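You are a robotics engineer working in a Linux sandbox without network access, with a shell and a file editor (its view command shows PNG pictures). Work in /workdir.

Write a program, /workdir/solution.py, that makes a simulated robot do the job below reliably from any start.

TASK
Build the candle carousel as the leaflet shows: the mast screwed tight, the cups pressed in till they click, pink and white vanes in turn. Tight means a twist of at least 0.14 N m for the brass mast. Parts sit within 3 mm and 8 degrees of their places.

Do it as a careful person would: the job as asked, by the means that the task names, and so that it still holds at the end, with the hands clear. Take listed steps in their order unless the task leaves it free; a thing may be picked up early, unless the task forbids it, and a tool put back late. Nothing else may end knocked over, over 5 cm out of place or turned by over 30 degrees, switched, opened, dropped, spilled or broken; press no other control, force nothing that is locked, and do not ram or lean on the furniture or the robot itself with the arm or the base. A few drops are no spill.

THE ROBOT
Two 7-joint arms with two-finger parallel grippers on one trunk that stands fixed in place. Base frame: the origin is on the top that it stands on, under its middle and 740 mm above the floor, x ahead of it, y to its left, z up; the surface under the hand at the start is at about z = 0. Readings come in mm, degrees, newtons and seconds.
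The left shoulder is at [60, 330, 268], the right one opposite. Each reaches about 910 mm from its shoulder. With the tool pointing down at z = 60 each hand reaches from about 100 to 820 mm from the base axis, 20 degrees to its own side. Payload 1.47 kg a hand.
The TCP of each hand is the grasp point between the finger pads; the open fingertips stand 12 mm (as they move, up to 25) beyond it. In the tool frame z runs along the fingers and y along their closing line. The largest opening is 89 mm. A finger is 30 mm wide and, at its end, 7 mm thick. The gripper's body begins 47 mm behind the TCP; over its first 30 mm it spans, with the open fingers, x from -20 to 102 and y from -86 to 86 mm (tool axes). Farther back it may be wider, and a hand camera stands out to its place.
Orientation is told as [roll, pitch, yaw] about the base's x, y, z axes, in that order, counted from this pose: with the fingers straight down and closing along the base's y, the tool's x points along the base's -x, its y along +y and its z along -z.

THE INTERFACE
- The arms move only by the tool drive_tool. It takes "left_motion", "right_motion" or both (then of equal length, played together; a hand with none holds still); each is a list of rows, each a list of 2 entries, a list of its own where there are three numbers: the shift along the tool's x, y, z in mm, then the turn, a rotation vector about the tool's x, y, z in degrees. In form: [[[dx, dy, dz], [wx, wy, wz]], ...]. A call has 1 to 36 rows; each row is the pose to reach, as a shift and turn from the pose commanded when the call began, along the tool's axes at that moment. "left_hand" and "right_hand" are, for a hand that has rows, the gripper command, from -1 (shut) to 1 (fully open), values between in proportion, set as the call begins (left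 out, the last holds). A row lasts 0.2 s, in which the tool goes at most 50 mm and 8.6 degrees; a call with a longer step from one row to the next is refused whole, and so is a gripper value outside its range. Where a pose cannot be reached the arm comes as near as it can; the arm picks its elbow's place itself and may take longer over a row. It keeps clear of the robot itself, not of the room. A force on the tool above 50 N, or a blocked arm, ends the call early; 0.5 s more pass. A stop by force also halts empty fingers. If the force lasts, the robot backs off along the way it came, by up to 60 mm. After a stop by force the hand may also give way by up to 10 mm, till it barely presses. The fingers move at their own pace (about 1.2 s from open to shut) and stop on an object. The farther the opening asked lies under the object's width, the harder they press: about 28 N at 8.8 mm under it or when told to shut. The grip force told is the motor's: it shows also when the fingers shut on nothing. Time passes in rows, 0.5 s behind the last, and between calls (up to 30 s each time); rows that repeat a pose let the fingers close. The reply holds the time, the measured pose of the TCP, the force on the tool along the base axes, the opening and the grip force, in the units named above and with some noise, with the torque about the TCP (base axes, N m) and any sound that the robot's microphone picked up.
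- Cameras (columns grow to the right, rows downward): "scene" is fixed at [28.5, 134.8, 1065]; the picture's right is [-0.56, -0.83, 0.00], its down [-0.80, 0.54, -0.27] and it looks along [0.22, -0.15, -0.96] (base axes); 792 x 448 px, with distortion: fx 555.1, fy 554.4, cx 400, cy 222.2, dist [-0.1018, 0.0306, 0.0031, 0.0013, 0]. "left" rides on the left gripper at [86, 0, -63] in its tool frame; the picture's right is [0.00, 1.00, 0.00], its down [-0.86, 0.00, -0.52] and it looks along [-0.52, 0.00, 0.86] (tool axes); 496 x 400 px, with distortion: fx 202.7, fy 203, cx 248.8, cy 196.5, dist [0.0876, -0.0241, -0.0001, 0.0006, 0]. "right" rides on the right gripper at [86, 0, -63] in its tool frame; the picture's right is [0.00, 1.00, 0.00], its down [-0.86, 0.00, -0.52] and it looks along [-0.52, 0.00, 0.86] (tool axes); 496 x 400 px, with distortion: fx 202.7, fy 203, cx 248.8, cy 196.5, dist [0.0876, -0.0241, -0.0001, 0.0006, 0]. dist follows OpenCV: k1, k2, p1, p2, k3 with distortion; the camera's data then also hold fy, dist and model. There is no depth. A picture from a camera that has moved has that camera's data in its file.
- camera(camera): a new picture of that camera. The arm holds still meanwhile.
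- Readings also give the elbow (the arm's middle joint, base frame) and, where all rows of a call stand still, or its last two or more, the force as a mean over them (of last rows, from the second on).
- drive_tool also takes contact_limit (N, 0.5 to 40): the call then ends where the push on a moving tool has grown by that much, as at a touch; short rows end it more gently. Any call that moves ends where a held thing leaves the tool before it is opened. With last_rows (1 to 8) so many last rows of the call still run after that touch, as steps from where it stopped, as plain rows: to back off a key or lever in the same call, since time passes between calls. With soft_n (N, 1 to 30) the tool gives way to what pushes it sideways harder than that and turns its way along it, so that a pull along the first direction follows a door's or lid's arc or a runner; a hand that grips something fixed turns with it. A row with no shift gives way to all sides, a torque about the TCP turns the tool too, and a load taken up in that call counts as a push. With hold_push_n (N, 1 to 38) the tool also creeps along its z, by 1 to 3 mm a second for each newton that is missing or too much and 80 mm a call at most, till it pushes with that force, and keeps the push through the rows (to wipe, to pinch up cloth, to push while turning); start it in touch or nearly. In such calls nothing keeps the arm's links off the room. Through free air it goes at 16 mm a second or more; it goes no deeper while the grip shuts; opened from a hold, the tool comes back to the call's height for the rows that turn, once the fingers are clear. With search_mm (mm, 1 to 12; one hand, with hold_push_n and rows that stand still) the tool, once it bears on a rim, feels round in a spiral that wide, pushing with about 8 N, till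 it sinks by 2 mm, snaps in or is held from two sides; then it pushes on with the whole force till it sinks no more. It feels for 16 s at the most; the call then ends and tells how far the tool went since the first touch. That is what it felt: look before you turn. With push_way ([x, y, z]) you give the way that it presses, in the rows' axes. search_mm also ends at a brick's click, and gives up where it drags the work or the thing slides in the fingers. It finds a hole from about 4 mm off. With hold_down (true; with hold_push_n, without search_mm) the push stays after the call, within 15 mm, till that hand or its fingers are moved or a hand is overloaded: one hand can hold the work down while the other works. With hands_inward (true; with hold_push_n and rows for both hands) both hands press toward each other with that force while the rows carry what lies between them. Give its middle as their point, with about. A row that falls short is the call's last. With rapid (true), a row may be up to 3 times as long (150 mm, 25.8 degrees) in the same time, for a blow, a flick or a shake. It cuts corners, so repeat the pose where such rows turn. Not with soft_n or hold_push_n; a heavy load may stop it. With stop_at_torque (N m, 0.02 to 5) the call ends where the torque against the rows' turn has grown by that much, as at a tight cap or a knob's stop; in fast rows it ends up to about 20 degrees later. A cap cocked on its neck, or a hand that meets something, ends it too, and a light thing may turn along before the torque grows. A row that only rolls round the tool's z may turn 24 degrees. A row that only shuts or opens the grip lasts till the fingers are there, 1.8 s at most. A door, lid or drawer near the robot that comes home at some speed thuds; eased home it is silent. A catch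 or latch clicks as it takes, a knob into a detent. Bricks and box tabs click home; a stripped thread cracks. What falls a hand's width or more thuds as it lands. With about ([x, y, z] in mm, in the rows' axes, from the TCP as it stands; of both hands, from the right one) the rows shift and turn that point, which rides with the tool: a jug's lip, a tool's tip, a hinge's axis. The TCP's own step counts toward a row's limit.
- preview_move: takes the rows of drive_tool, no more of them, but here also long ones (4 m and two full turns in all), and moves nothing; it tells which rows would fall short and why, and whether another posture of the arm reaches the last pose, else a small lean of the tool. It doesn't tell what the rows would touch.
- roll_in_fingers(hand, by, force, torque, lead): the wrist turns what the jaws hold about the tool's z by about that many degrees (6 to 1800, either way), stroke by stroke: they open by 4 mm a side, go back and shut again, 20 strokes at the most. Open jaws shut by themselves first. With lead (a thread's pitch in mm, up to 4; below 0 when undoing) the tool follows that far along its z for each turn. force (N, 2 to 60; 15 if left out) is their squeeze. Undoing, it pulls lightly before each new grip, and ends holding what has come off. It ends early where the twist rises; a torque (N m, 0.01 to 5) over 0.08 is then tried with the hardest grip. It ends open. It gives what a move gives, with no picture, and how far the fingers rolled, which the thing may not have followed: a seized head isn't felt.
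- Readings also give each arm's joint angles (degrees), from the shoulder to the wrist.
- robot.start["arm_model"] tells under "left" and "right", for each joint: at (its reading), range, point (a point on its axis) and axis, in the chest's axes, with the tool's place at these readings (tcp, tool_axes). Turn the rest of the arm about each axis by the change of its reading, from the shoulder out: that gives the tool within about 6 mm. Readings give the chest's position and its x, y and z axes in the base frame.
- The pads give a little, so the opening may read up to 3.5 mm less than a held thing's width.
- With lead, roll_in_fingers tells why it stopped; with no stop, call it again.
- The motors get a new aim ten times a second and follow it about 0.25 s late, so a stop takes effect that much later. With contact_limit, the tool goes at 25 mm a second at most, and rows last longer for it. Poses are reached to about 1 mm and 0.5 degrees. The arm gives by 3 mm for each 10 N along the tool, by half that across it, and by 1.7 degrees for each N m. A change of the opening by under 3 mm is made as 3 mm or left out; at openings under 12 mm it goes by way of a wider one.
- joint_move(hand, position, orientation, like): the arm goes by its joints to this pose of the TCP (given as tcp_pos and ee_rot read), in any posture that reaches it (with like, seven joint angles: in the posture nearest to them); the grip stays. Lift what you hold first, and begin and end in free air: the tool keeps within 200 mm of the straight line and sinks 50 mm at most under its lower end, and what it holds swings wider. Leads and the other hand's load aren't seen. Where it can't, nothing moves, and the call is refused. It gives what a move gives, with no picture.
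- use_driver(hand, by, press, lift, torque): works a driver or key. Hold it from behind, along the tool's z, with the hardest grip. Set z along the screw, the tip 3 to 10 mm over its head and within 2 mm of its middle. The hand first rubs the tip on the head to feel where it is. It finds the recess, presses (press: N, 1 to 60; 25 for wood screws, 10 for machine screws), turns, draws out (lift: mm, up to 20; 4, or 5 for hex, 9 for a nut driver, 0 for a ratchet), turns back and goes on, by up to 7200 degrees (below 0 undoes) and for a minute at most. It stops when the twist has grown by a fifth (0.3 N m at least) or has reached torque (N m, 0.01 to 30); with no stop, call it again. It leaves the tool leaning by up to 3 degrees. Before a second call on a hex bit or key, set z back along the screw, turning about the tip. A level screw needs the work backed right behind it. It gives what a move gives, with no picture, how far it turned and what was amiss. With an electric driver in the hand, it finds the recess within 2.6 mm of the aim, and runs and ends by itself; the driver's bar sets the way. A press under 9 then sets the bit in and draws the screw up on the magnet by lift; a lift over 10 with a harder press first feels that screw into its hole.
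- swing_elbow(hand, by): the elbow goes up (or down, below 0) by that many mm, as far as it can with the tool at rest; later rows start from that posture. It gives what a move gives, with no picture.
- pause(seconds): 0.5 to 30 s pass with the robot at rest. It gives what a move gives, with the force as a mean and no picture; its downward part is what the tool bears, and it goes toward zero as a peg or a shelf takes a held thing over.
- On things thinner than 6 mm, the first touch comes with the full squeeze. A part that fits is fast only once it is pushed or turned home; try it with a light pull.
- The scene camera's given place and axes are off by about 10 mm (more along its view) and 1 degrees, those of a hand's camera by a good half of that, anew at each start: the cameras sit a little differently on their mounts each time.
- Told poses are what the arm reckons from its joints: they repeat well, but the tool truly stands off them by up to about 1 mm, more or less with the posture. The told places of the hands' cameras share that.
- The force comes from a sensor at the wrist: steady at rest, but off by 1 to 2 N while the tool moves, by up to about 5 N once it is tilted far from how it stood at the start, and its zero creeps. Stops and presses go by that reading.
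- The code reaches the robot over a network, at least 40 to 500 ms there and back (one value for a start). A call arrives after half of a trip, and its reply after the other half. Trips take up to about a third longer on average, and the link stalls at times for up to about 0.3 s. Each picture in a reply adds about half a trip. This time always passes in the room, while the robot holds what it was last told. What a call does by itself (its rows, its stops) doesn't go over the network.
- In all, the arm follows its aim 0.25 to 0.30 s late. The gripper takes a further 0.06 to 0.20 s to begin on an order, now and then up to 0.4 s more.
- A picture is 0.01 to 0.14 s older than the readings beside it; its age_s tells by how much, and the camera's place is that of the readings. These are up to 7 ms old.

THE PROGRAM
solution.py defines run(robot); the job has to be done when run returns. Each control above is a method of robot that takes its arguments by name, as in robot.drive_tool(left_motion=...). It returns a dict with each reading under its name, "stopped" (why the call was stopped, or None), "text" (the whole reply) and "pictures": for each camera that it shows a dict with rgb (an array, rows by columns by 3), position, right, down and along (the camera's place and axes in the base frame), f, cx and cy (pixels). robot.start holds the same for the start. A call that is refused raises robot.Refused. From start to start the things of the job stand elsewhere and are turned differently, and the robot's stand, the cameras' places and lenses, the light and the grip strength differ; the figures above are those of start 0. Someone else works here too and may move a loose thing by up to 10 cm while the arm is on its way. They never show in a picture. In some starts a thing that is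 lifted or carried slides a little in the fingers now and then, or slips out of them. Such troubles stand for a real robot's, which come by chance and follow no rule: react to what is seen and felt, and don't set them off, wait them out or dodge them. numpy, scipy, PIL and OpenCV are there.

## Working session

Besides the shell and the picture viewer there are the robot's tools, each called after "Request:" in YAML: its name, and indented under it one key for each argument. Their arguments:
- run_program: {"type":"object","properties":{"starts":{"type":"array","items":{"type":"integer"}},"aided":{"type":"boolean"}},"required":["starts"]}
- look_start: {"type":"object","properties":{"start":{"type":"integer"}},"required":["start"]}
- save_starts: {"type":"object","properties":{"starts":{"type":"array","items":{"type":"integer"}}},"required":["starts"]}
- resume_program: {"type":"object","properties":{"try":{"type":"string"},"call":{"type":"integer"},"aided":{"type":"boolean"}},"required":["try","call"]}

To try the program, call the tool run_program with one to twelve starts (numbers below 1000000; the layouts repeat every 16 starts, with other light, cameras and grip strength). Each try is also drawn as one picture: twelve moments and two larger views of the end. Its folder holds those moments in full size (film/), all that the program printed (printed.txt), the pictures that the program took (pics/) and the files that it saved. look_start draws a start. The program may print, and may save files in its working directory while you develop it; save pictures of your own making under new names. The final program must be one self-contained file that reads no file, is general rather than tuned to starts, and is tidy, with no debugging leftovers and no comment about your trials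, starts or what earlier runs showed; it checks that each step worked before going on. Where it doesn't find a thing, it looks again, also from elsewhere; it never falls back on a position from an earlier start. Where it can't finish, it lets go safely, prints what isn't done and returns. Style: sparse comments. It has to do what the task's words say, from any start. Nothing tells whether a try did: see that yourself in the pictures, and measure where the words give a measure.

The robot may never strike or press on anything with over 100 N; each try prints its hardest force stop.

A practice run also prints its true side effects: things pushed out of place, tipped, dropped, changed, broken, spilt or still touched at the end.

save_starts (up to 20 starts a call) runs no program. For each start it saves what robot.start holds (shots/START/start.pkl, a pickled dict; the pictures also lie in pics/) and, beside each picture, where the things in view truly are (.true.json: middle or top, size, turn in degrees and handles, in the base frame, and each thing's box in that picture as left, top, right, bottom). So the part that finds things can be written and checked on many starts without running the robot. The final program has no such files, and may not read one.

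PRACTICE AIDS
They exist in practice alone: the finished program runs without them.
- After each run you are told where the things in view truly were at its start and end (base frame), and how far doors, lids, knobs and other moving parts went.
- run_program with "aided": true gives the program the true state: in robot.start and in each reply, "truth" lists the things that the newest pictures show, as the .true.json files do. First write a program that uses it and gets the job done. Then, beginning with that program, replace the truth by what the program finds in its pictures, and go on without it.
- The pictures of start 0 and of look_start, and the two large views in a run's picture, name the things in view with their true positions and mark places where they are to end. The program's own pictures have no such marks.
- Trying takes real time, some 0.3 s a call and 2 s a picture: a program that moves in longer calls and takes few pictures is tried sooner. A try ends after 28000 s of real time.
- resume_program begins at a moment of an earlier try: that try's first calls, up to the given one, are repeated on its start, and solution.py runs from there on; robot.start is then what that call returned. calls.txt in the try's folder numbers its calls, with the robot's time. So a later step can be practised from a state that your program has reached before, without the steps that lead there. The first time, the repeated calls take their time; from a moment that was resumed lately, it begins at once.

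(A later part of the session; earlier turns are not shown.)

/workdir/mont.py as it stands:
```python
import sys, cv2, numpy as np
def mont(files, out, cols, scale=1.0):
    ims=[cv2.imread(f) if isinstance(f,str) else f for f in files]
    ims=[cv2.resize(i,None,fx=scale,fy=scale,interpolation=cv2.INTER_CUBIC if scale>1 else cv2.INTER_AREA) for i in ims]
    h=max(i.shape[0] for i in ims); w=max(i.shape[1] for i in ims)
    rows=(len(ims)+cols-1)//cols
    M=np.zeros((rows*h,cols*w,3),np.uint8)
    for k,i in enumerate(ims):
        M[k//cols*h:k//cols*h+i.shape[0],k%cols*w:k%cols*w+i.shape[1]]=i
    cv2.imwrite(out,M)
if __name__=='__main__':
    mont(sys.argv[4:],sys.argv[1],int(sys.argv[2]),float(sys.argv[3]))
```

Request:
run_program:
  starts: [0]

```text
start 0: the program ran to its end; ended at 17 s after 16 calls; force stops 0; side effects: none; picture: runs/003_start0/film.png
truly, at the start (base frame, mm): carousel base middle [322.0, 78.0, 17.0], turned -104.0 degrees; toadstool deck middle [377.0, 364.0, 28.0], turned -92.0 degrees; red chime candle middle [276.0, 389.0, 39.0], turned -92.0 degrees; red chime candle middle [274.0, 349.0, 39.0], turned -92.0 degrees; red chime candle middle [273.0, 309.0, 39.0], turned -92.0 degrees; red chime candle middle [272.0, 269.0, 39.0], turned -92.0 degrees; rotor hub middle [229.0, -141.0, 46.0], turned -90.0 degrees; pink vane middle [429.0, -81.0, 31.0], turned -90.0 degrees; white vane middle [146.0, -131.0, 8.0], turned 101.0 degrees; pink vane middle [180.0, -35.0, 17.0], turned -72.0 degrees; white vane middle [263.0, -276.0, 15.0], turned -69.0 degrees; pink vane middle [317.0, -192.0, 24.0], turned 138.0 degrees; white vane middle [485.0, -201.0, 8.0], turned -138.0 degrees; brass mast middle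 [380.0, 276.0, 92.0], turned -92.0 degrees; brass candle cup middle [100.0, 198.0, 13.0], turned -85.0 degrees; brass candle cup middle [142.0, 436.0, 13.0], turned 97.0 degrees
truly, at the end (base frame, mm): carousel base middle [322.0, 78.0, 17.0], turned -104.0 degrees; toadstool deck middle [377.0, 364.0, 28.0], turned -92.0 degrees; red chime candle middle [276.0, 389.0, 39.0], turned -92.0 degrees; red chime candle middle [274.0, 349.0, 39.0], turned -92.0 degrees; red chime candle middle [273.0, 309.0, 39.0], turned -92.0 degrees; red chime candle middle [272.0, 269.0, 39.0], turned -92.0 degrees; rotor hub middle [229.0, -141.0, 46.0], turned -90.0 degrees; pink vane middle [429.0, -81.0, 31.0], turned -90.0 degrees; white vane middle [146.0, -131.0, 8.0], turned 101.0 degrees; pink vane middle [180.0, -35.0, 17.0], turned -72.0 degrees; white vane middle [263.0, -276.0, 15.0], turned -69.0 degrees; pink vane middle [317.0, -192.0, 24.0], turned 138.0 degrees; white vane middle [485.0, -201.0, 8.0], turned -138.0 degrees; brass mast middle [380.0, 276.0, 92.0], turned -92.0 degrees; brass candle cup middle [100.0, 198.0, 13.0], turned -85.0 degrees; brass candle cup middle [142.0, 436.0, 13.0], turned 97.0 degrees
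 'right_grasp_force', 'right_joint angles', 'right_elbow', "left joints allow a turn about the tool's z of", 'chest position', 'chest axes', 'pictures']
taken ['left']
time_s: 14.3
left_tcp_pos: [469.7, 180.1, 150.5]
left_ee_rot: [-0.1, -20.0, -0.1]
left_wrist_force: [-0.1, 0.0, -0.3]
left_torque: [0.02, -0.03, 0.01]
left_finger_gap: 88.8
left_grasp_force: 0.1
left_joint angles: [35.1, -10.1, -14.1, 147.8, -22.8, 24.8, -139.9]
left_elbow: [66.9, 340.8, 565.0]
right_tcp_pos: [399.8, -249.9, 299.7]
right_ee_rot: [0.0, 0.0, 0.0]
right_wrist_force: [-0.4, 0.6, 0.3]
right_torque: [-0.09, -0.06, 0.0]
right_finger_gap: 88.8
right_grasp_force: 0.1
right_joint angles: [70.6, -38.1, -43.1, 128.2, -25.2, 82.4, -142.3]
right_elbow: [44.1, -484.0, 522.1]
left joints allow a turn about the tool's z of: [40.0, -360.0]
chest position: [-0.0, 0.0, 268.2]
chest axes: [[1.0, 0.0, 0.0], [0.0, 1.0, 0.0], [0.0, 0.0, 1.0]] [] ['stopped', 'text', 'time_s', 'left_tcp_pos', 'left_ee_rot', 'left_wrist_force', 'left_torque', 'left_finger_gap', 'left_grasp_force', 'left_joint angles', 'left_elbow', 'right_tcp_pos', 'right_ee_rot', 'right_wrist_force', 'right_torque', 'right_finger_gap', 'right_grasp_force', 'right_joint angles', 'right_elbow', "left joints allow a turn about the tool's z of", 'chest position', 'chest axes', 'pictures']
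taken ['left']
time_s: 16.7
left_tcp_pos: [419.7, 149.6, 299.8]
left_ee_rot: [0.2, 0.0, -0.1]
left_wrist_force: [-0.2, 0.0, -0.5]
left_torque: [0.01, -0.01, 0.0]
left_finger_gap: 88.8
left_grasp_force: 0.1
left_joint angles: [44.5, -15.4, -15.6, 120.4, -4.4, 74.6, -149.5]
left_elbow: [49.0, 360.1, 563.8]
right_tcp_pos: [399.8, -249.9, 299.7]
right_ee_rot: [0.0, 0.0, 0.0]
right_wrist_force: [-0.3, 0.7, 0.2]
right_torque: [-0.11, -0.04, 0.0]
right_finger_gap: 88.8
right_grasp_force: 0.0
right_joint angles: [70.5, -38.1, -43.1, 128.2, -25.2, 82.4, -142.3]
right_elbow: [44.1, -484.0, 522.1]
left joints allow a turn about the tool's z of: [30.0, -330.0]
chest position: [-0.0, 0.0, 268.2]
chest axes: [[1.0, 0.0, 0.0], [0.0, 1.0, 0.0], [0.0, 0.0, 1.0]] [] ['stopped', 'text', 'time_s', 'left_tcp_pos', 'left_ee_rot', 'left_wrist_force', 'left_torque', 'left_finger_gap', 'left_grasp_force', 'left_joint angles', 'left_elbow', 'right_tcp_pos', 'right_ee_rot', 'right_wrist_force', 'right_torque', 'right_finger_gap', 'right_grasp_force', 'right_joint angles', 'right_elbow', "left joints allow a turn about the tool's z of", 'chest position', 'chest axes', 'pictures']
```

```bash
cd /workdir; ls runs/003_start0 runs/003_start0/*/; cat runs/003_start0/calls.txt; python3 - <<'E'
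import cv2,glob
from mont import mont
f=sorted(glob.glob('runs/003_start0/pics/*left.png'))[1:]
mont([cv2.rotate(cv2.imread(x),cv2.ROTATE_180) for x in f],'v/a.png',4,1)
E
```

```text
runs/003_start0:
calls.txt
film
film.png
pics
printed.txt
solution.py

runs/003_start0/film/:
00_0s.png
01_0s.png
02_5s.png
03_5s.png
04_5s.png
05_11s.png
06_11s.png
07_17s.png
08_17s.png
09_17s.png
10_17s.png
11_17s.png

runs/003_start0/pics/:
000_left.json
000_left.png
000_right.json
000_right.png
000_scene.json
000_scene.png
003_left.json
003_left.png
006_left.json
006_left.png
008_left.json
008_left.png
010_left.json
010_left.png
013_left.json
013_left.png
015_left.json
015_left.png
017_left.json
017_left.png
1 1.5 s drive_tool
2 3.3 s drive_tool
3 3.5 s camera
4 5.1 s drive_tool
5 5.3 s camera
6 7.0 s drive_tool
7 7.3 s camera
8 8.8 s drive_tool
9 9.1 s camera
10 10.8 s drive_tool
11 11.0 s camera
12 12.6 s drive_tool
13 12.8 s camera
14 14.3 s drive_tool
15 14.6 s camera
16 16.7 s drive_tool
```

View /workdir/v/a.png

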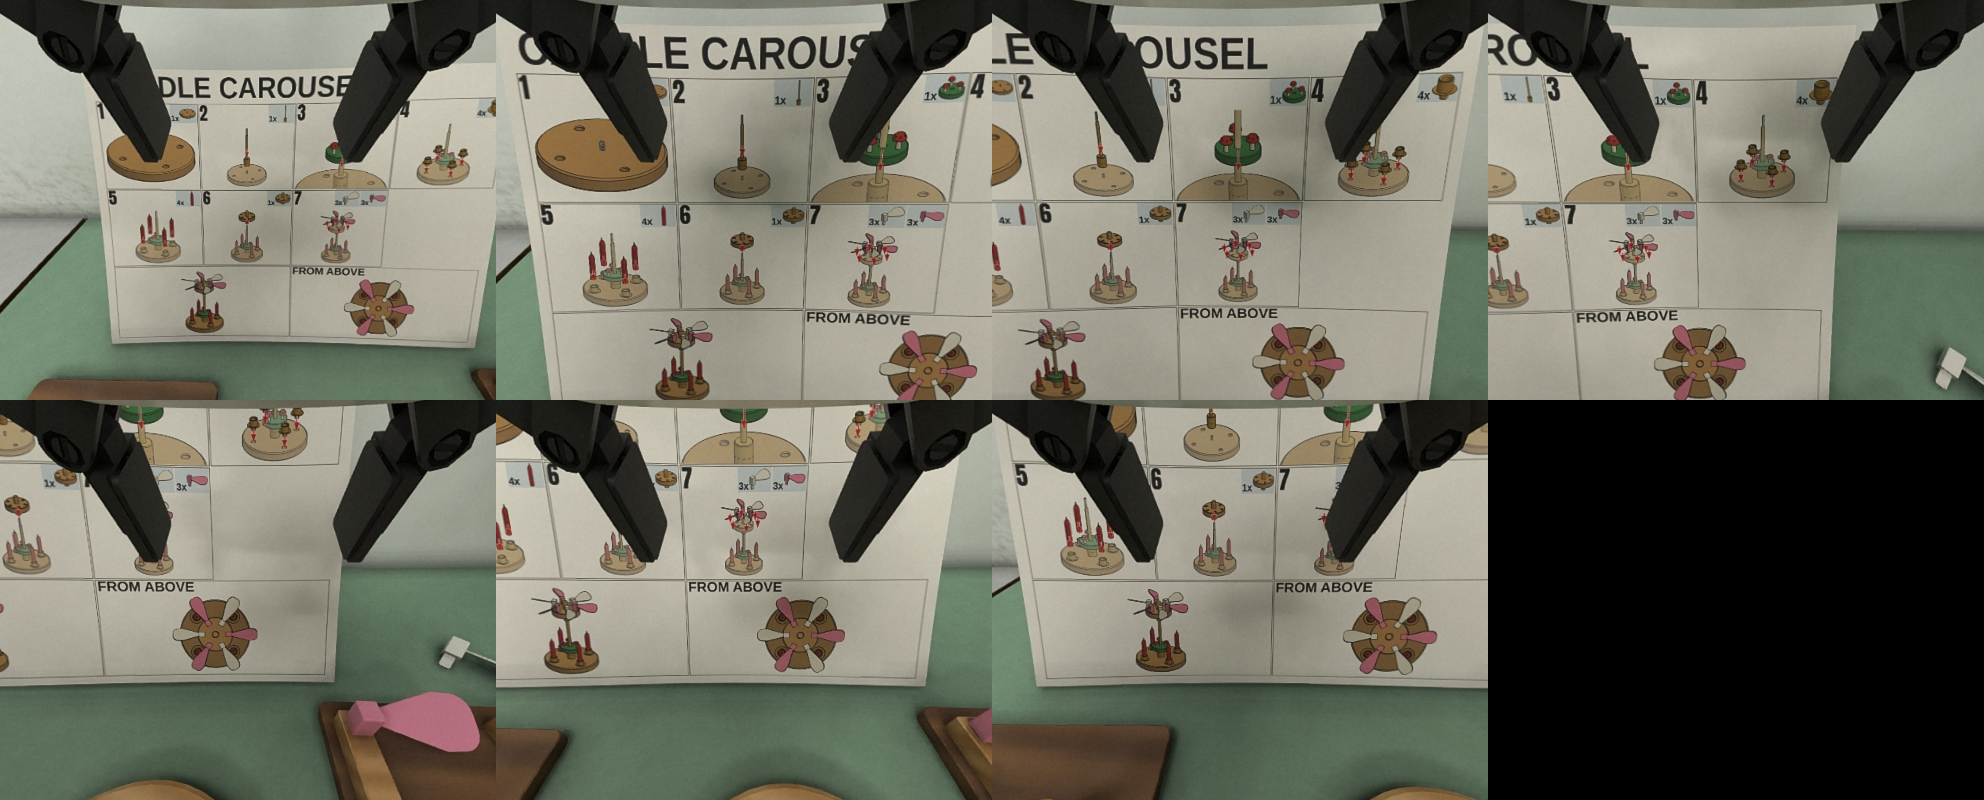

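View /workdir/runs/003_start0/film.png

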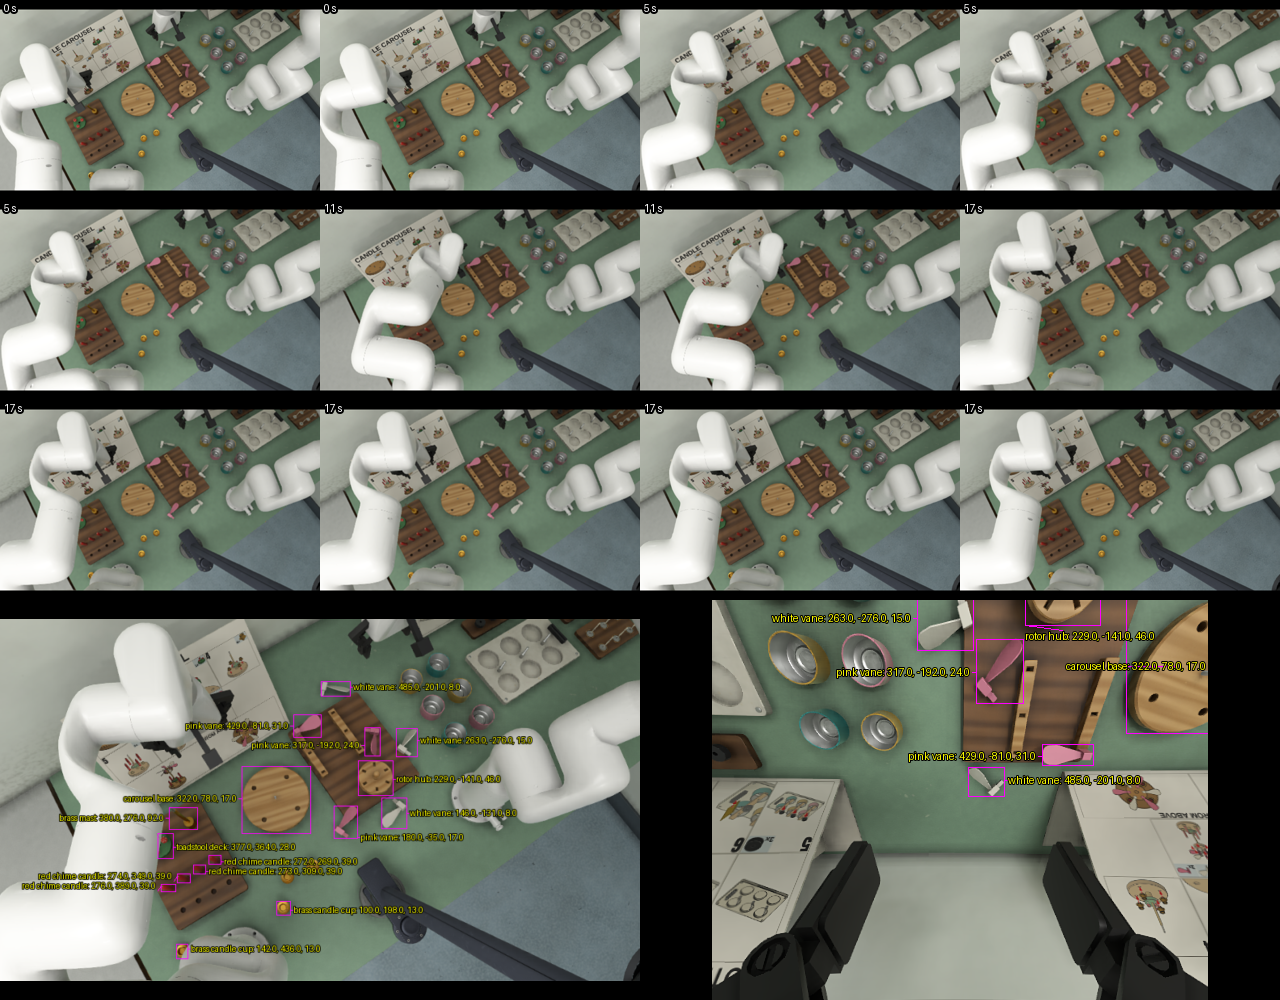

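```bash
cd /workdir; cat > solution.py <<'E'
import numpy as np, pickle
from scipy.spatial.transform import Rotation as Rot
import cv2
R0=np.diag([-1.,1,-1])
def Rof(e): return Rot.from_euler('xyz',e,degrees=True).as_matrix()@R0
def run(robot):
    st={'s':robot.start}; log=[]
    print(robot.start['truth'])
    def go(h,p,e,g=None):
        s=st['s']
        p0=np.array(s[h+'_tcp_pos']);Ra=Rof(s[h+'_ee_rot']);Rb=Rof(e)
        d=Ra.T@(np.array(p)-p0); w=Rot.from_matrix(Ra.T@Rb).as_rotvec(degrees=True)
        n=int(max(np.linalg.norm(d)/30,np.linalg.norm(w)/6))+1
        rows=[[list(d*k/n),list(w*k/n)] for k in range(1,n+1)]
        rows+=[rows[-1]]
        kw={h+'_motion':rows}
        if g is not None: kw[h+'_hand']=g
        s=robot.drive_tool(**kw); st['s']=s
        print(p,e,s[h+'_tcp_pos'],s[h+'_ee_rot'],s['stopped'],s[h+'_joint angles'])
    def shot(h):
        r=robot.camera(camera=h); log.append(r)
        print([ (t['name'],t['centre']) for t in r.get('truth',{}).get('things',[])] if isinstance(r.get('truth'),dict) else r.get('truth'))
    go('left',[380,330,330],[0,0,0])
    # upright vane at 429,-81
    for yaw in (0,60,120,180):
        go('right',[429,-110,200],[0,0,yaw])
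        go('right',[429,-105,75],[0,0,yaw]);shot('right')
        go('right',[429,-110,200],[0,0,yaw])
        if yaw==120: break
    go('right',[330,-170,200],[0,0,0])
    go('right',[317,-192,65],[0,0,0]);shot('right')
    go('right',[317,-192,150],[0,0,60])
    go('right',[317,-192,65],[0,0,60]);shot('right')
    go('right',[317,-192,150],[0,0,0])
    go('right',[260,-141,110],[0,0,0]);shot('right')
    go('right',[300,-141,110],[0,20,0]);shot('right')
    go('right',[229,-141,110],[0,0,70]);shot('right')
    go('right',[322,60,130],[0,0,70]);
    go('right',[322,78,70],[0,0,70]);shot('right')
    go('right',[322,60,200],[0,0,70]);
    go('right',[400,-200,300],[0,0,0]);
    go('left',[300,150,250],[0,0,-60])
    go('left',[170,150,130],[0,0,-60])
    go('left',[160,150,55],[0,0,-60]);shot('left')
    go('left',[170,150,250],[0,0,-60])
    go('left',[377,380,250],[0,0,-90])
    go('left',[377,364,85],[0,0,-90]);shot('left')
    go('left',[377,364,250],[0,0,-90]);shot('left')
    pickle.dump(log,open('log.pkl','wb'))
E
```

```text
(no output)
```

Request:
run_program:
  starts: [0]
  aided: true

```text
start 0: the program ran to its end; ended at 67 s after 41 calls; force stops 0; side effects: none; picture: runs/004_start0/film.png
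truly, at the start (base frame, mm): carousel base middle [322.0, 78.0, 17.0], turned -104.0 degrees; toadstool deck middle [377.0, 364.0, 28.0], turned -92.0 degrees; red chime candle middle [276.0, 389.0, 39.0], turned -92.0 degrees; red chime candle middle [274.0, 349.0, 39.0], turned -92.0 degrees; red chime candle middle [273.0, 309.0, 39.0], turned -92.0 degrees; red chime candle middle [272.0, 269.0, 39.0], turned -92.0 degrees; rotor hub middle [229.0, -141.0, 46.0], turned -90.0 degrees; pink vane middle [429.0, -81.0, 31.0], turned -90.0 degrees; white vane middle [146.0, -131.0, 8.0], turned 101.0 degrees; pink vane middle [180.0, -35.0, 17.0], turned -72.0 degrees; white vane middle [263.0, -276.0, 15.0], turned -69.0 degrees; pink vane middle [317.0, -192.0, 24.0], turned 138.0 degrees; white vane middle [485.0, -201.0, 8.0], turned -138.0 degrees; brass mast middle [380.0, 276.0, 92.0], turned -92.0 degrees; brass candle cup middle [100.0, 198.0, 13.0], turned -85.0 degrees; brass candle cup middle [142.0, 436.0, 13.0], turned 97.0 degrees
truly, at the end (base frame, mm): carousel base middle [322.0, 78.0, 17.0], turned -104.0 degrees; toadstool deck middle [377.0, 364.0, 28.0], turned -92.0 degrees; red chime candle middle [276.0, 389.0, 39.0], turned -92.0 degrees; red chime candle middle [274.0, 349.0, 39.0], turned -92.0 degrees; red chime candle middle [273.0, 309.0, 39.0], turned -92.0 degrees; red chime candle middle [272.0, 269.0, 39.0], turned -92.0 degrees; rotor hub middle [229.0, -141.0, 46.0], turned -90.0 degrees; pink vane middle [429.0, -81.0, 31.0], turned -90.0 degrees; white vane middle [146.0, -131.0, 8.0], turned 101.0 degrees; pink vane middle [180.0, -35.0, 17.0], turned -72.0 degrees; white vane middle [263.0, -276.0, 15.0], turned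 -69.0 degrees; pink vane middle [317.0, -192.0, 24.0], turned 138.0 degrees; white vane middle [485.0, -201.0, 8.0], turned -138.0 degrees; brass mast middle [380.0, 276.0, 92.0], turned -92.0 degrees; brass candle cup middle [100.0, 198.0, 13.0], turned -85.0 degrees; brass candle cup middle [142.0, 436.0, 13.0], turned 97.0 degrees
e': 'brass candle cup', 'centre': [142.0, 436.0, 13.0], 'size': [30.0, 30.0, 26.0], 'yaw': 97.0, 'tilt': 0, 'foot_top_z': [0.0, 26.0]}]
[377, 364, 250] [0, 0, -90] [330.2, 326.3, 251.8] [0.1, 0.2, -83.0] None [128.0, -115.4, -28.8, 136.1, -58.0, 149.3, -175.7]
[{'name': 'carousel base', 'centre': [322.0, 78.0, 17.0], 'size': [160.0, 160.0, 33.0], 'yaw': -104.0, 'tilt': 0, 'foot_top_z': [0.0, 33.0]}, {'name': 'toadstool deck', 'centre': [377.0, 364.0, 28.0], 'size': [58.0, 58.0, 32.0], 'yaw': -92.0, 'tilt': 0, 'foot_top_z': [12.0, 44.0]}, {'name': 'red chime candle', 'centre': [276.0, 389.0, 39.0], 'size': [13.0, 13.0, 73.0], 'yaw': -92.0, 'tilt': 0, 'foot_top_z': [2.0, 75.0]}, {'name': 'red chime candle', 'centre': [274.0, 349.0, 39.0], 'size': [13.0, 13.0, 73.0], 'yaw': -92.0, 'tilt': 0, 'foot_top_z': [2.0, 75.0]}, {'name': 'red chime candle', 'centre': [273.0, 309.0, 39.0], 'size': [13.0, 13.0, 73.0], 'yaw': -92.0, 'tilt': 0, 'foot_top_z': [2.0, 75.0]}, {'name': 'red chime candle', 'centre': [272.0, 269.0, 39.0], 'size': [13.0, 13.0, 73.0], 'yaw': -92.0, 'tilt': 0, 'foot_top_z': [2.0, 75.0]}, {'name': 'rotor hub', 'centre': [229.0, -141.0, 46.0], 'size': [80.0, 80.0, 68.0], 'yaw': -90.0, 'tilt': 0, 'foot_top_z': [12.0, 80.0]}, {'name': 'pink vane', 'centre': [429.0, -81.0, 31.0], 'size': [72.0, 29.0, 37.0], 'yaw': -90.0, 'tilt': 2, 'foot_top_z': [12.0, 51.0]}, {'name': 'white vane', 'centre': [146.0, -131.0, 8.0], 'size': [72.0, 29.0, 37.0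], 'yaw': 101.0, 'tilt': 73, 'foot_top_z': [-12.0, 29.0]}, {'name': 'pink vane', 'centre': [180.0, -35.0, 17.0], 'size': [72.0, 29.0, 37.0], 'yaw': -72.0, 'tilt': 72, 'foot_top_z': [-12.0, 45.0]}, {'name': 'white vane', 'centre': [263.0, -276.0, 15.0], 'size': [72.0, 29.0, 37.0], 'yaw': -69.0, 'tilt': 88, 'foot_top_z': [-2.0, 33.0]}, {'name': 'pink vane', 'centre': [317.0, -192.0, 24.0], 'size': [72.0, 29.0, 37.0], 'yaw': 138.0, 'tilt': 90, 'foot_top_z': [4.0, 44.0]}, {'name': 'white vane', 'centre': [485.0, -201.0, 8.0], 'size': [72.0, 29.0, 37.0], 'yaw': -138.0, 'tilt': 73, 'foot_top_z': [-12.0, 29.0]}, {'name': 'brass mast', 'centre': [380.0, 276.0, 92.0], 'size': [24.0, 24.0, 160.0], 'yaw': -92.0, 'tilt': 0, 'foot_top_z': [12.0, 172.0]}, {'name': 'brass candle cup', 'centre': [100.0, 198.0, 13.0], 'size': [30.0, 30.0, 26.0], 'yaw': -85.0, 'tilt': 0, 'foot_top_z': [0.0, 26.0]}, {'name': 'brass candle cup', 'centre': [142.0, 436.0, 13.0], 'size': [30.0, 30.0, 26.0], 'yaw': 97.0, 'tilt': 0, 'foot_top_z': [0.0, 26.0]}]
```

```bash
cd /workdir; grep -v "^\[{" runs/004_start0/printed.txt | cut -c1-200; python3 - <<'E'
import cv2,glob
from mont import mont
f=sorted(glob.glob('runs/004_start0/pics/*.png'))[3:]
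print(f)
mont([cv2.imread(x) for x in f],'v/a.png',4,1)
E
```

```text
[380, 330, 330] [0, 0, 0] [379.9, 330.2, 329.7] [0.0, 0.0, 0.0] None [31.2, -34.4, -22.8, 128.4, -12.7, 84.0, -166.5]
[429, -110, 200] [0, 0, 0] [429.4, -110.6, 200.7] [0.0, 0.0, 0.0] None [87.1, -10.1, -54.3, 127.9, -9.7, 58.4, -141.7]
[429, -105, 75] [0, 0, 0] [429.0, -104.6, 74.1] [0.0, 0.0, 0.0] None [85.4, 13.2, -53.6, 135.6, 17.4, 37.8, -161.4]
[429, -110, 200] [0, 0, 0] [428.7, -109.8, 200.3] [0.0, -0.1, 0.0] None [87.5, -10.3, -54.5, 128.0, -9.8, 58.3, -141.4]
[429, -110, 200] [0, 0, 60] [428.9, -109.4, 199.9] [0.2, -0.2, 59.8] None [120.7, -43.0, -76.1, 125.1, -43.5, 73.1, -175.1]
[429, -105, 75] [0, 0, 60] [428.4, -106.7, 75.3] [0.2, 0.2, 60.3] None [131.6, -52.7, -94.6, 130.9, -62.1, 63.8, -166.1]
[429, -110, 200] [0, 0, 60] [428.5, -109.8, 200.0] [-0.4, -0.1, 59.7] None [123.0, -48.8, -75.4, 124.6, -48.6, 77.4, -171.3]
[429, -110, 200] [0, 0, 120] [428.7, -109.7, 199.4] [-0.2, -0.1, 82.6] None [155.6, -111.6, -46.7, 120.3, -90.0, 137.4, -175.5]
[429, -105, 75] [0, 0, 120] [428.6, -109.5, 199.8] [-0.3, 0.2, 82.6] None [155.7, -111.4, -46.8, 120.2, -90.0, 137.5, -175.4]
[429, -110, 200] [0, 0, 120] [428.6, -109.5, 199.7] [-0.3, 0.2, 82.6] None [155.7, -111.4, -46.8, 120.2, -90.0, 137.5, -175.4]
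[330, -170, 200] [0, 0, 0] [330.3, -170.1, 200.2] [0.3, 0.2, -0.1] None [126.9, -96.9, -54.9, 141.0, -65.4, 116.7, -88.2]
[317, -192, 65] [0, 0, 0] [317.3, -192.3, 65.2] [-0.1, 0.0, 0.0] None [107.6, -96.8, -79.9, 156.4, -83.5, 100.3, -96.0]
[317, -192, 150] [0, 0, 60] [316.5, -191.2, 149.8] [-0.3, -0.1, 60.2] None [115.5, -98.3, -62.1, 150.6, -69.5, 110.7, -152.4]
[317, -192, 65] [0, 0, 60] [316.6, -192.6, 65.2] [0.2, 0.3, 59.6] None [107.6, -96.8, -79.9, 156.3, -83.2, 100.5, -155.7]
[317, -192, 150] [0, 0, 0] [316.8, -191.8, 149.9] [0.2, -0.3, 0.4] None [109.5, -87.9, -63.3, 151.5, -65.5, 100.2, -96.7]
[260, -141, 110] [0, 0, 0] [260.1, -141.4, 110.1] [-0.2, 0.0, 0.0] None [117.9, -84.5, -69.5, 157.6, -68.9, 92.7, -82.9]
[300, -141, 110] [0, 20, 0] [300.1, -140.8, 109.8] [0.3, 20.5, -0.1] None [123.4, -87.3, -77.9, 138.7, -58.5, 97.5, -94.4]
[229, -141, 110] [0, 0, 70] [228.8, -141.0, 110.0] [-0.3, -0.1, 70.0] None [122.8, -96.3, -68.0, 161.1, -71.4, 103.1, -145.2]
[322, 60, 130] [0, 0, 70] [322.5, 60.5, 129.1] [-0.2, 0.3, 70.0] None [164.8, -83.7, -77.1, 118.3, -78.3, 98.6, -145.3]
[322, 78, 70] [0, 0, 70] [321.8, 78.0, 70.1] [0.2, -0.1, 70.0] None [166.8, -87.0, -84.4, 118.0, -84.7, 93.4, -144.9]
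[322, 60, 200] [0, 0, 70] [321.8, 59.4, 199.6] [0.2, -0.2, 70.0] None [166.1, -79.0, -69.8, 113.6, -71.4, 103.4, -146.1]
[400, -200, 300] [0, 0, 0] [399.4, -199.6, 302.2] [-0.1, 0.1, -0.1] None [123.7, -77.6, -50.5, 120.2, -56.5, 115.5, -103.9]
[300, 150, 250] [0, 0, -60] [300.1, 149.8, 251.1] [-0.3, 0.0, -60.0] None [89.9, -48.5, -40.5, 142.4, -29.4, 79.8, -174.0]
[170, 150, 130] [0, 0, -60] [170.3, 150.4, 128.6] [0.3, 0.1, -60.0] None [92.8, -60.6, -37.8, 171.4, -35.5, 67.8, -152.9]
[160, 150, 55] [0, 0, -60] [160.5, 150.5, 54.9] [0.0, 0.0, -60.0] None [92.5, -45.3, -48.5, 178.2, -47.2, 46.5, -149.4]
[170, 150, 250] [0, 0, -60] [169.3, 150.3, 250.4] [0.0, -0.1, -60.0] None [98.1, -64.7, -25.9, 154.1, -23.3, 88.2, -152.9]
[377, 380, 250] [0, 0, -90] [329.0, 326.1, 250.6] [0.0, 0.0, -83.1] None [127.9, -115.8, -28.7, 136.4, -57.8, 149.2, -175.6]
[377, 364, 85] [0, 0, -90] [328.9, 326.2, 250.7] [0.1, 0.2, -83.0] None [127.9, -115.6, -28.8, 136.5, -57.8, 149.3, -175.5]
[377, 364, 250] [0, 0, -90] [330.2, 326.3, 251.8] [0.1, 0.2, -83.0] None [128.0, -115.4, -28.8, 136.1, -58.0, 149.3, -175.7]
['runs/004_start0/pics/005_right.png', 'runs/004_start0/pics/010_right.png', 'runs/004_start0/pics/015_right.png', 'runs/004_start0/pics/020_right.png', 'runs/004_start0/pics/024_right.png', 'runs/004_start0/pics/028_right.png', 'runs/004_start0/pics/030_right.png', 'runs/004_start0/pics/033_right.png', 'runs/004_start0/pics/036_right.png', 'runs/004_start0/pics/044_left.png', 'runs/004_start0/pics/049_left.png', 'runs/004_start0/pics/051_left.png']
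```

View /workdir/v/a.png

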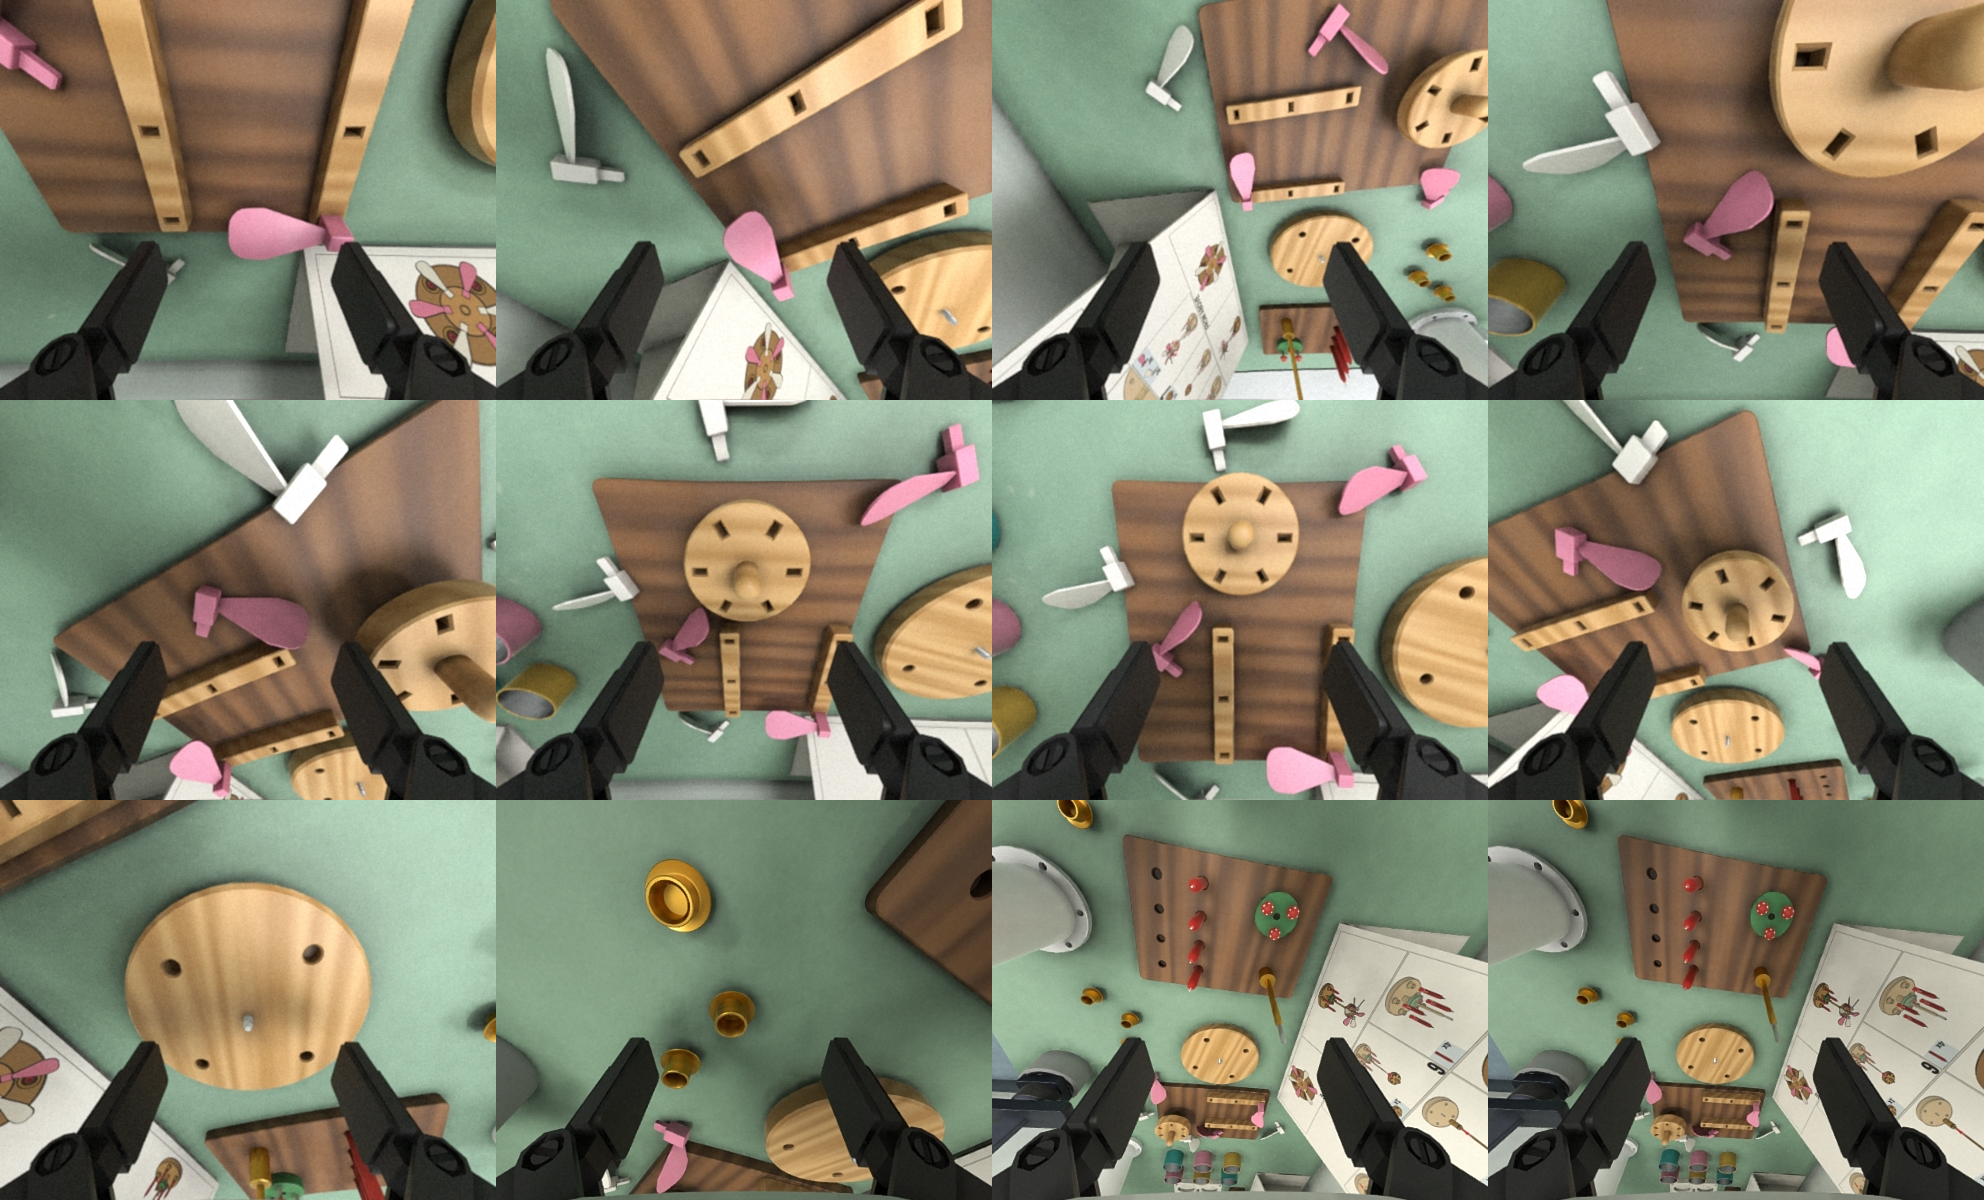

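```bash
mkdir -p /workdir/src && cd /workdir && cat > src/00_geom.py <<'E'
"""Builds the candle carousel with two arms, guided by the hand cameras."""
import itertools
import math

import cv2
import numpy as np
from scipy import ndimage
from scipy.optimize import least_squares
from scipy.spatial import cKDTree
from scipy.spatial.transform import Rotation

HANDS = ("left", "right")
DOWN = np.diag([-1.0, 1.0, -1.0])
EX, EY, EZ = np.eye(3)


# ---------------------------------------------------------------- geometry

def unit(v):
    v = np.asarray(v, float)
    return v / (np.linalg.norm(v, axis=-1, keepdims=True) + 1e-12)


def norm(v):
    return float(np.linalg.norm(v))


def rot(axis, degrees):
    return cv2.Rodrigues(unit(axis) * math.radians(degrees))[0]


def rotvec(R):
    return Rotation.from_matrix(R).as_rotvec(degrees=True)


def pose(p=(0, 0, 0), R=None):
    T = np.eye(4)
    T[:3, 3] = p
    if R is not None:
        T[:3, :3] = R
    return T


def inv(T):
    return pose(-T[:3, :3].T @ T[:3, 3], T[:3, :3].T)


def apply(T, pts):
    return np.asarray(pts, float) @ T[:3, :3].T + T[:3, 3]


def nudge(x):
    """Pose from a shift (mm) and a rotation vector (degrees)."""
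    return pose(x[:3], cv2.Rodrigues(np.radians(np.asarray(x[3:6], float)))[0])


def shifted(T, d):
    return pose(T[:3, 3] + np.asarray(d, float), T[:3, :3])


def apart(A, B):
    return norm(A[:3, 3] - B[:3, 3]), norm(rotvec(A[:3, :3].T @ B[:3, :3]))


def blend(A, B, s):
    w = np.radians(rotvec(A[:3, :3].T @ B[:3, :3]))
    return pose(A[:3, 3] + s * (B[:3, 3] - A[:3, 3]), A[:3, :3] @ cv2.Rodrigues(w * s)[0])


def frame(z, y):
    z = unit(z)
    y = unit(np.asarray(y, float) - np.dot(y, z) * z)
    return np.column_stack([np.cross(y, z), y, z])


def turn_onto(a, b):
    axis = np.cross(unit(a), unit(b))
    angle = math.degrees(math.atan2(norm(axis), np.dot(unit(a), unit(b))))
    if norm(axis) < 1e-9:
        axis = np.cross(a, EX if abs(unit(a)[0]) < 0.9 else EY)
    return rot(axis, angle)


def angle_between(a, b):
    return math.degrees(math.acos(np.clip(np.dot(unit(a), unit(b)), -1, 1)))


def heading(degrees):
    return np.array([math.cos(math.radians(degrees)), math.sin(math.radians(degrees)), 0.0])


def bearing(v):
    return math.degrees(math.atan2(v[1], v[0]))


def wrap(a, period=360.0):
    return (a + period / 2) % period - period / 2


def tool_down(yaw, pitch=0.0):
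    """Tool axes; a pitch above 0 swings the camera's view toward straight down."""
    return rot(EZ, yaw) @ rot(EY, pitch) @ DOWN


def tcp_of(reading, hand):
    R = Rotation.from_euler("xyz", reading[hand + "_ee_rot"], degrees=True).as_matrix()
    return pose(reading[hand + "_tcp_pos"], R @ DOWN)
E
cat > ba_test.py <<'E'
exec(open('src/00_geom.py').read())
import pickle,sys
log=pickle.load(open('runs/004_start0/log.pkl','rb'))
print(log[0].keys(), log[0]['text'])
E
ls runs/004_start0; python3 ba_test.py
```

```text
calls.txt
film
film.png
log.pkl
pics
printed.txt
solution.py
dict_keys(['stopped', 'text', 'taken', 'truth', 'pictures']) taken
```

```bash
cd /workdir && cat > ba_test.py <<'E'
exec(open('src/00_geom.py').read())
import pickle,sys,time
log=pickle.load(open('runs/004_start0/log.pkl','rb'))
st=pickle.load(open('shots/0/start.pkl','rb'))
P=[r['pictures']['right'] for r in log if 'right' in r['pictures']]+[st['pictures']['right']]
def Tc(p):
    R=np.column_stack([p['right'],p['down'],p['along']]); u,_,v=np.linalg.svd(R); return pose(p['position'],u@v)
def K(p): return np.array([[p['f'],0,p['cx']],[0,p['fy'],p['cy']],[0,0,1]])
sift=cv2.SIFT_create(contrastThreshold=0.015)
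F=[]
for p in P:
    g=cv2.cvtColor(p['rgb'],cv2.COLOR_RGB2GRAY)
    m=np.full(g.shape,255,np.uint8); dark=cv2.dilate((cv2.GaussianBlur(g,(0,0),2)<50).astype(np.uint8),np.ones((15,15)))
    m[230:][dark[230:]>0]=0
    k,d=sift.detectAndCompute(g,m)
    uv=np.array([q.pt for q in k])-0.25
    n=cv2.undistortPoints(uv[:,None],K(p),p['dist'])[:,0]
    F.append((np.c_[n,np.ones(len(n))],d)); print(len(k),end=' ')
M=[]
for i in range(len(P)):
    for j in range(i):
        mm=cv2.BFMatcher().knnMatch(F[i][1],F[j][1],k=2)
        g=[(a.queryIdx,a.trainIdx) for a,b in mm if a.distance<0.75*b.distance]
        if g: g=np.array(g);M.append((i,j,F[i][0][g[:,0]],F[j][0][g[:,1]]))
def res(x):
    out=[]
    for i,j,a,b in M:
        A=Tc(P[i])@nudge(x);B=Tc(P[j])@nudge(x)
        da=unit(a@A[:3,:3].T);db=unit(b@B[:3,:3].T);t=unit(B[:3,3]-A[:3,3])
        e=np.cross(da,db)@t
        out.append(203*e/np.sqrt((np.cross(da,t)**2).sum(1)+(np.cross(db,t)**2).sum(1)))
    return np.concatenate(out)
x=np.zeros(6)
for s in (3,1,.4):
    r=least_squares(res,x,loss='cauchy',f_scale=s);x=r.x
    e=res(x);print(x.round(2),len(e),(abs(e)<1).sum(),np.median(abs(e[abs(e)<2])))
E
python3 ba_test.py
```

```text
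511 462 858 499 436 706 579 641 492 735 [-1.33  0.42  1.15 -0.01  0.3  -0.17] 1492 429 0.32502103415349104
[-1.16  0.9   0.77  0.06  0.23 -0.19] 1492 433 0.32548623943317656
[-1.2   1.06  0.65  0.09  0.24 -0.19] 1492 431 0.3192528266379807
```

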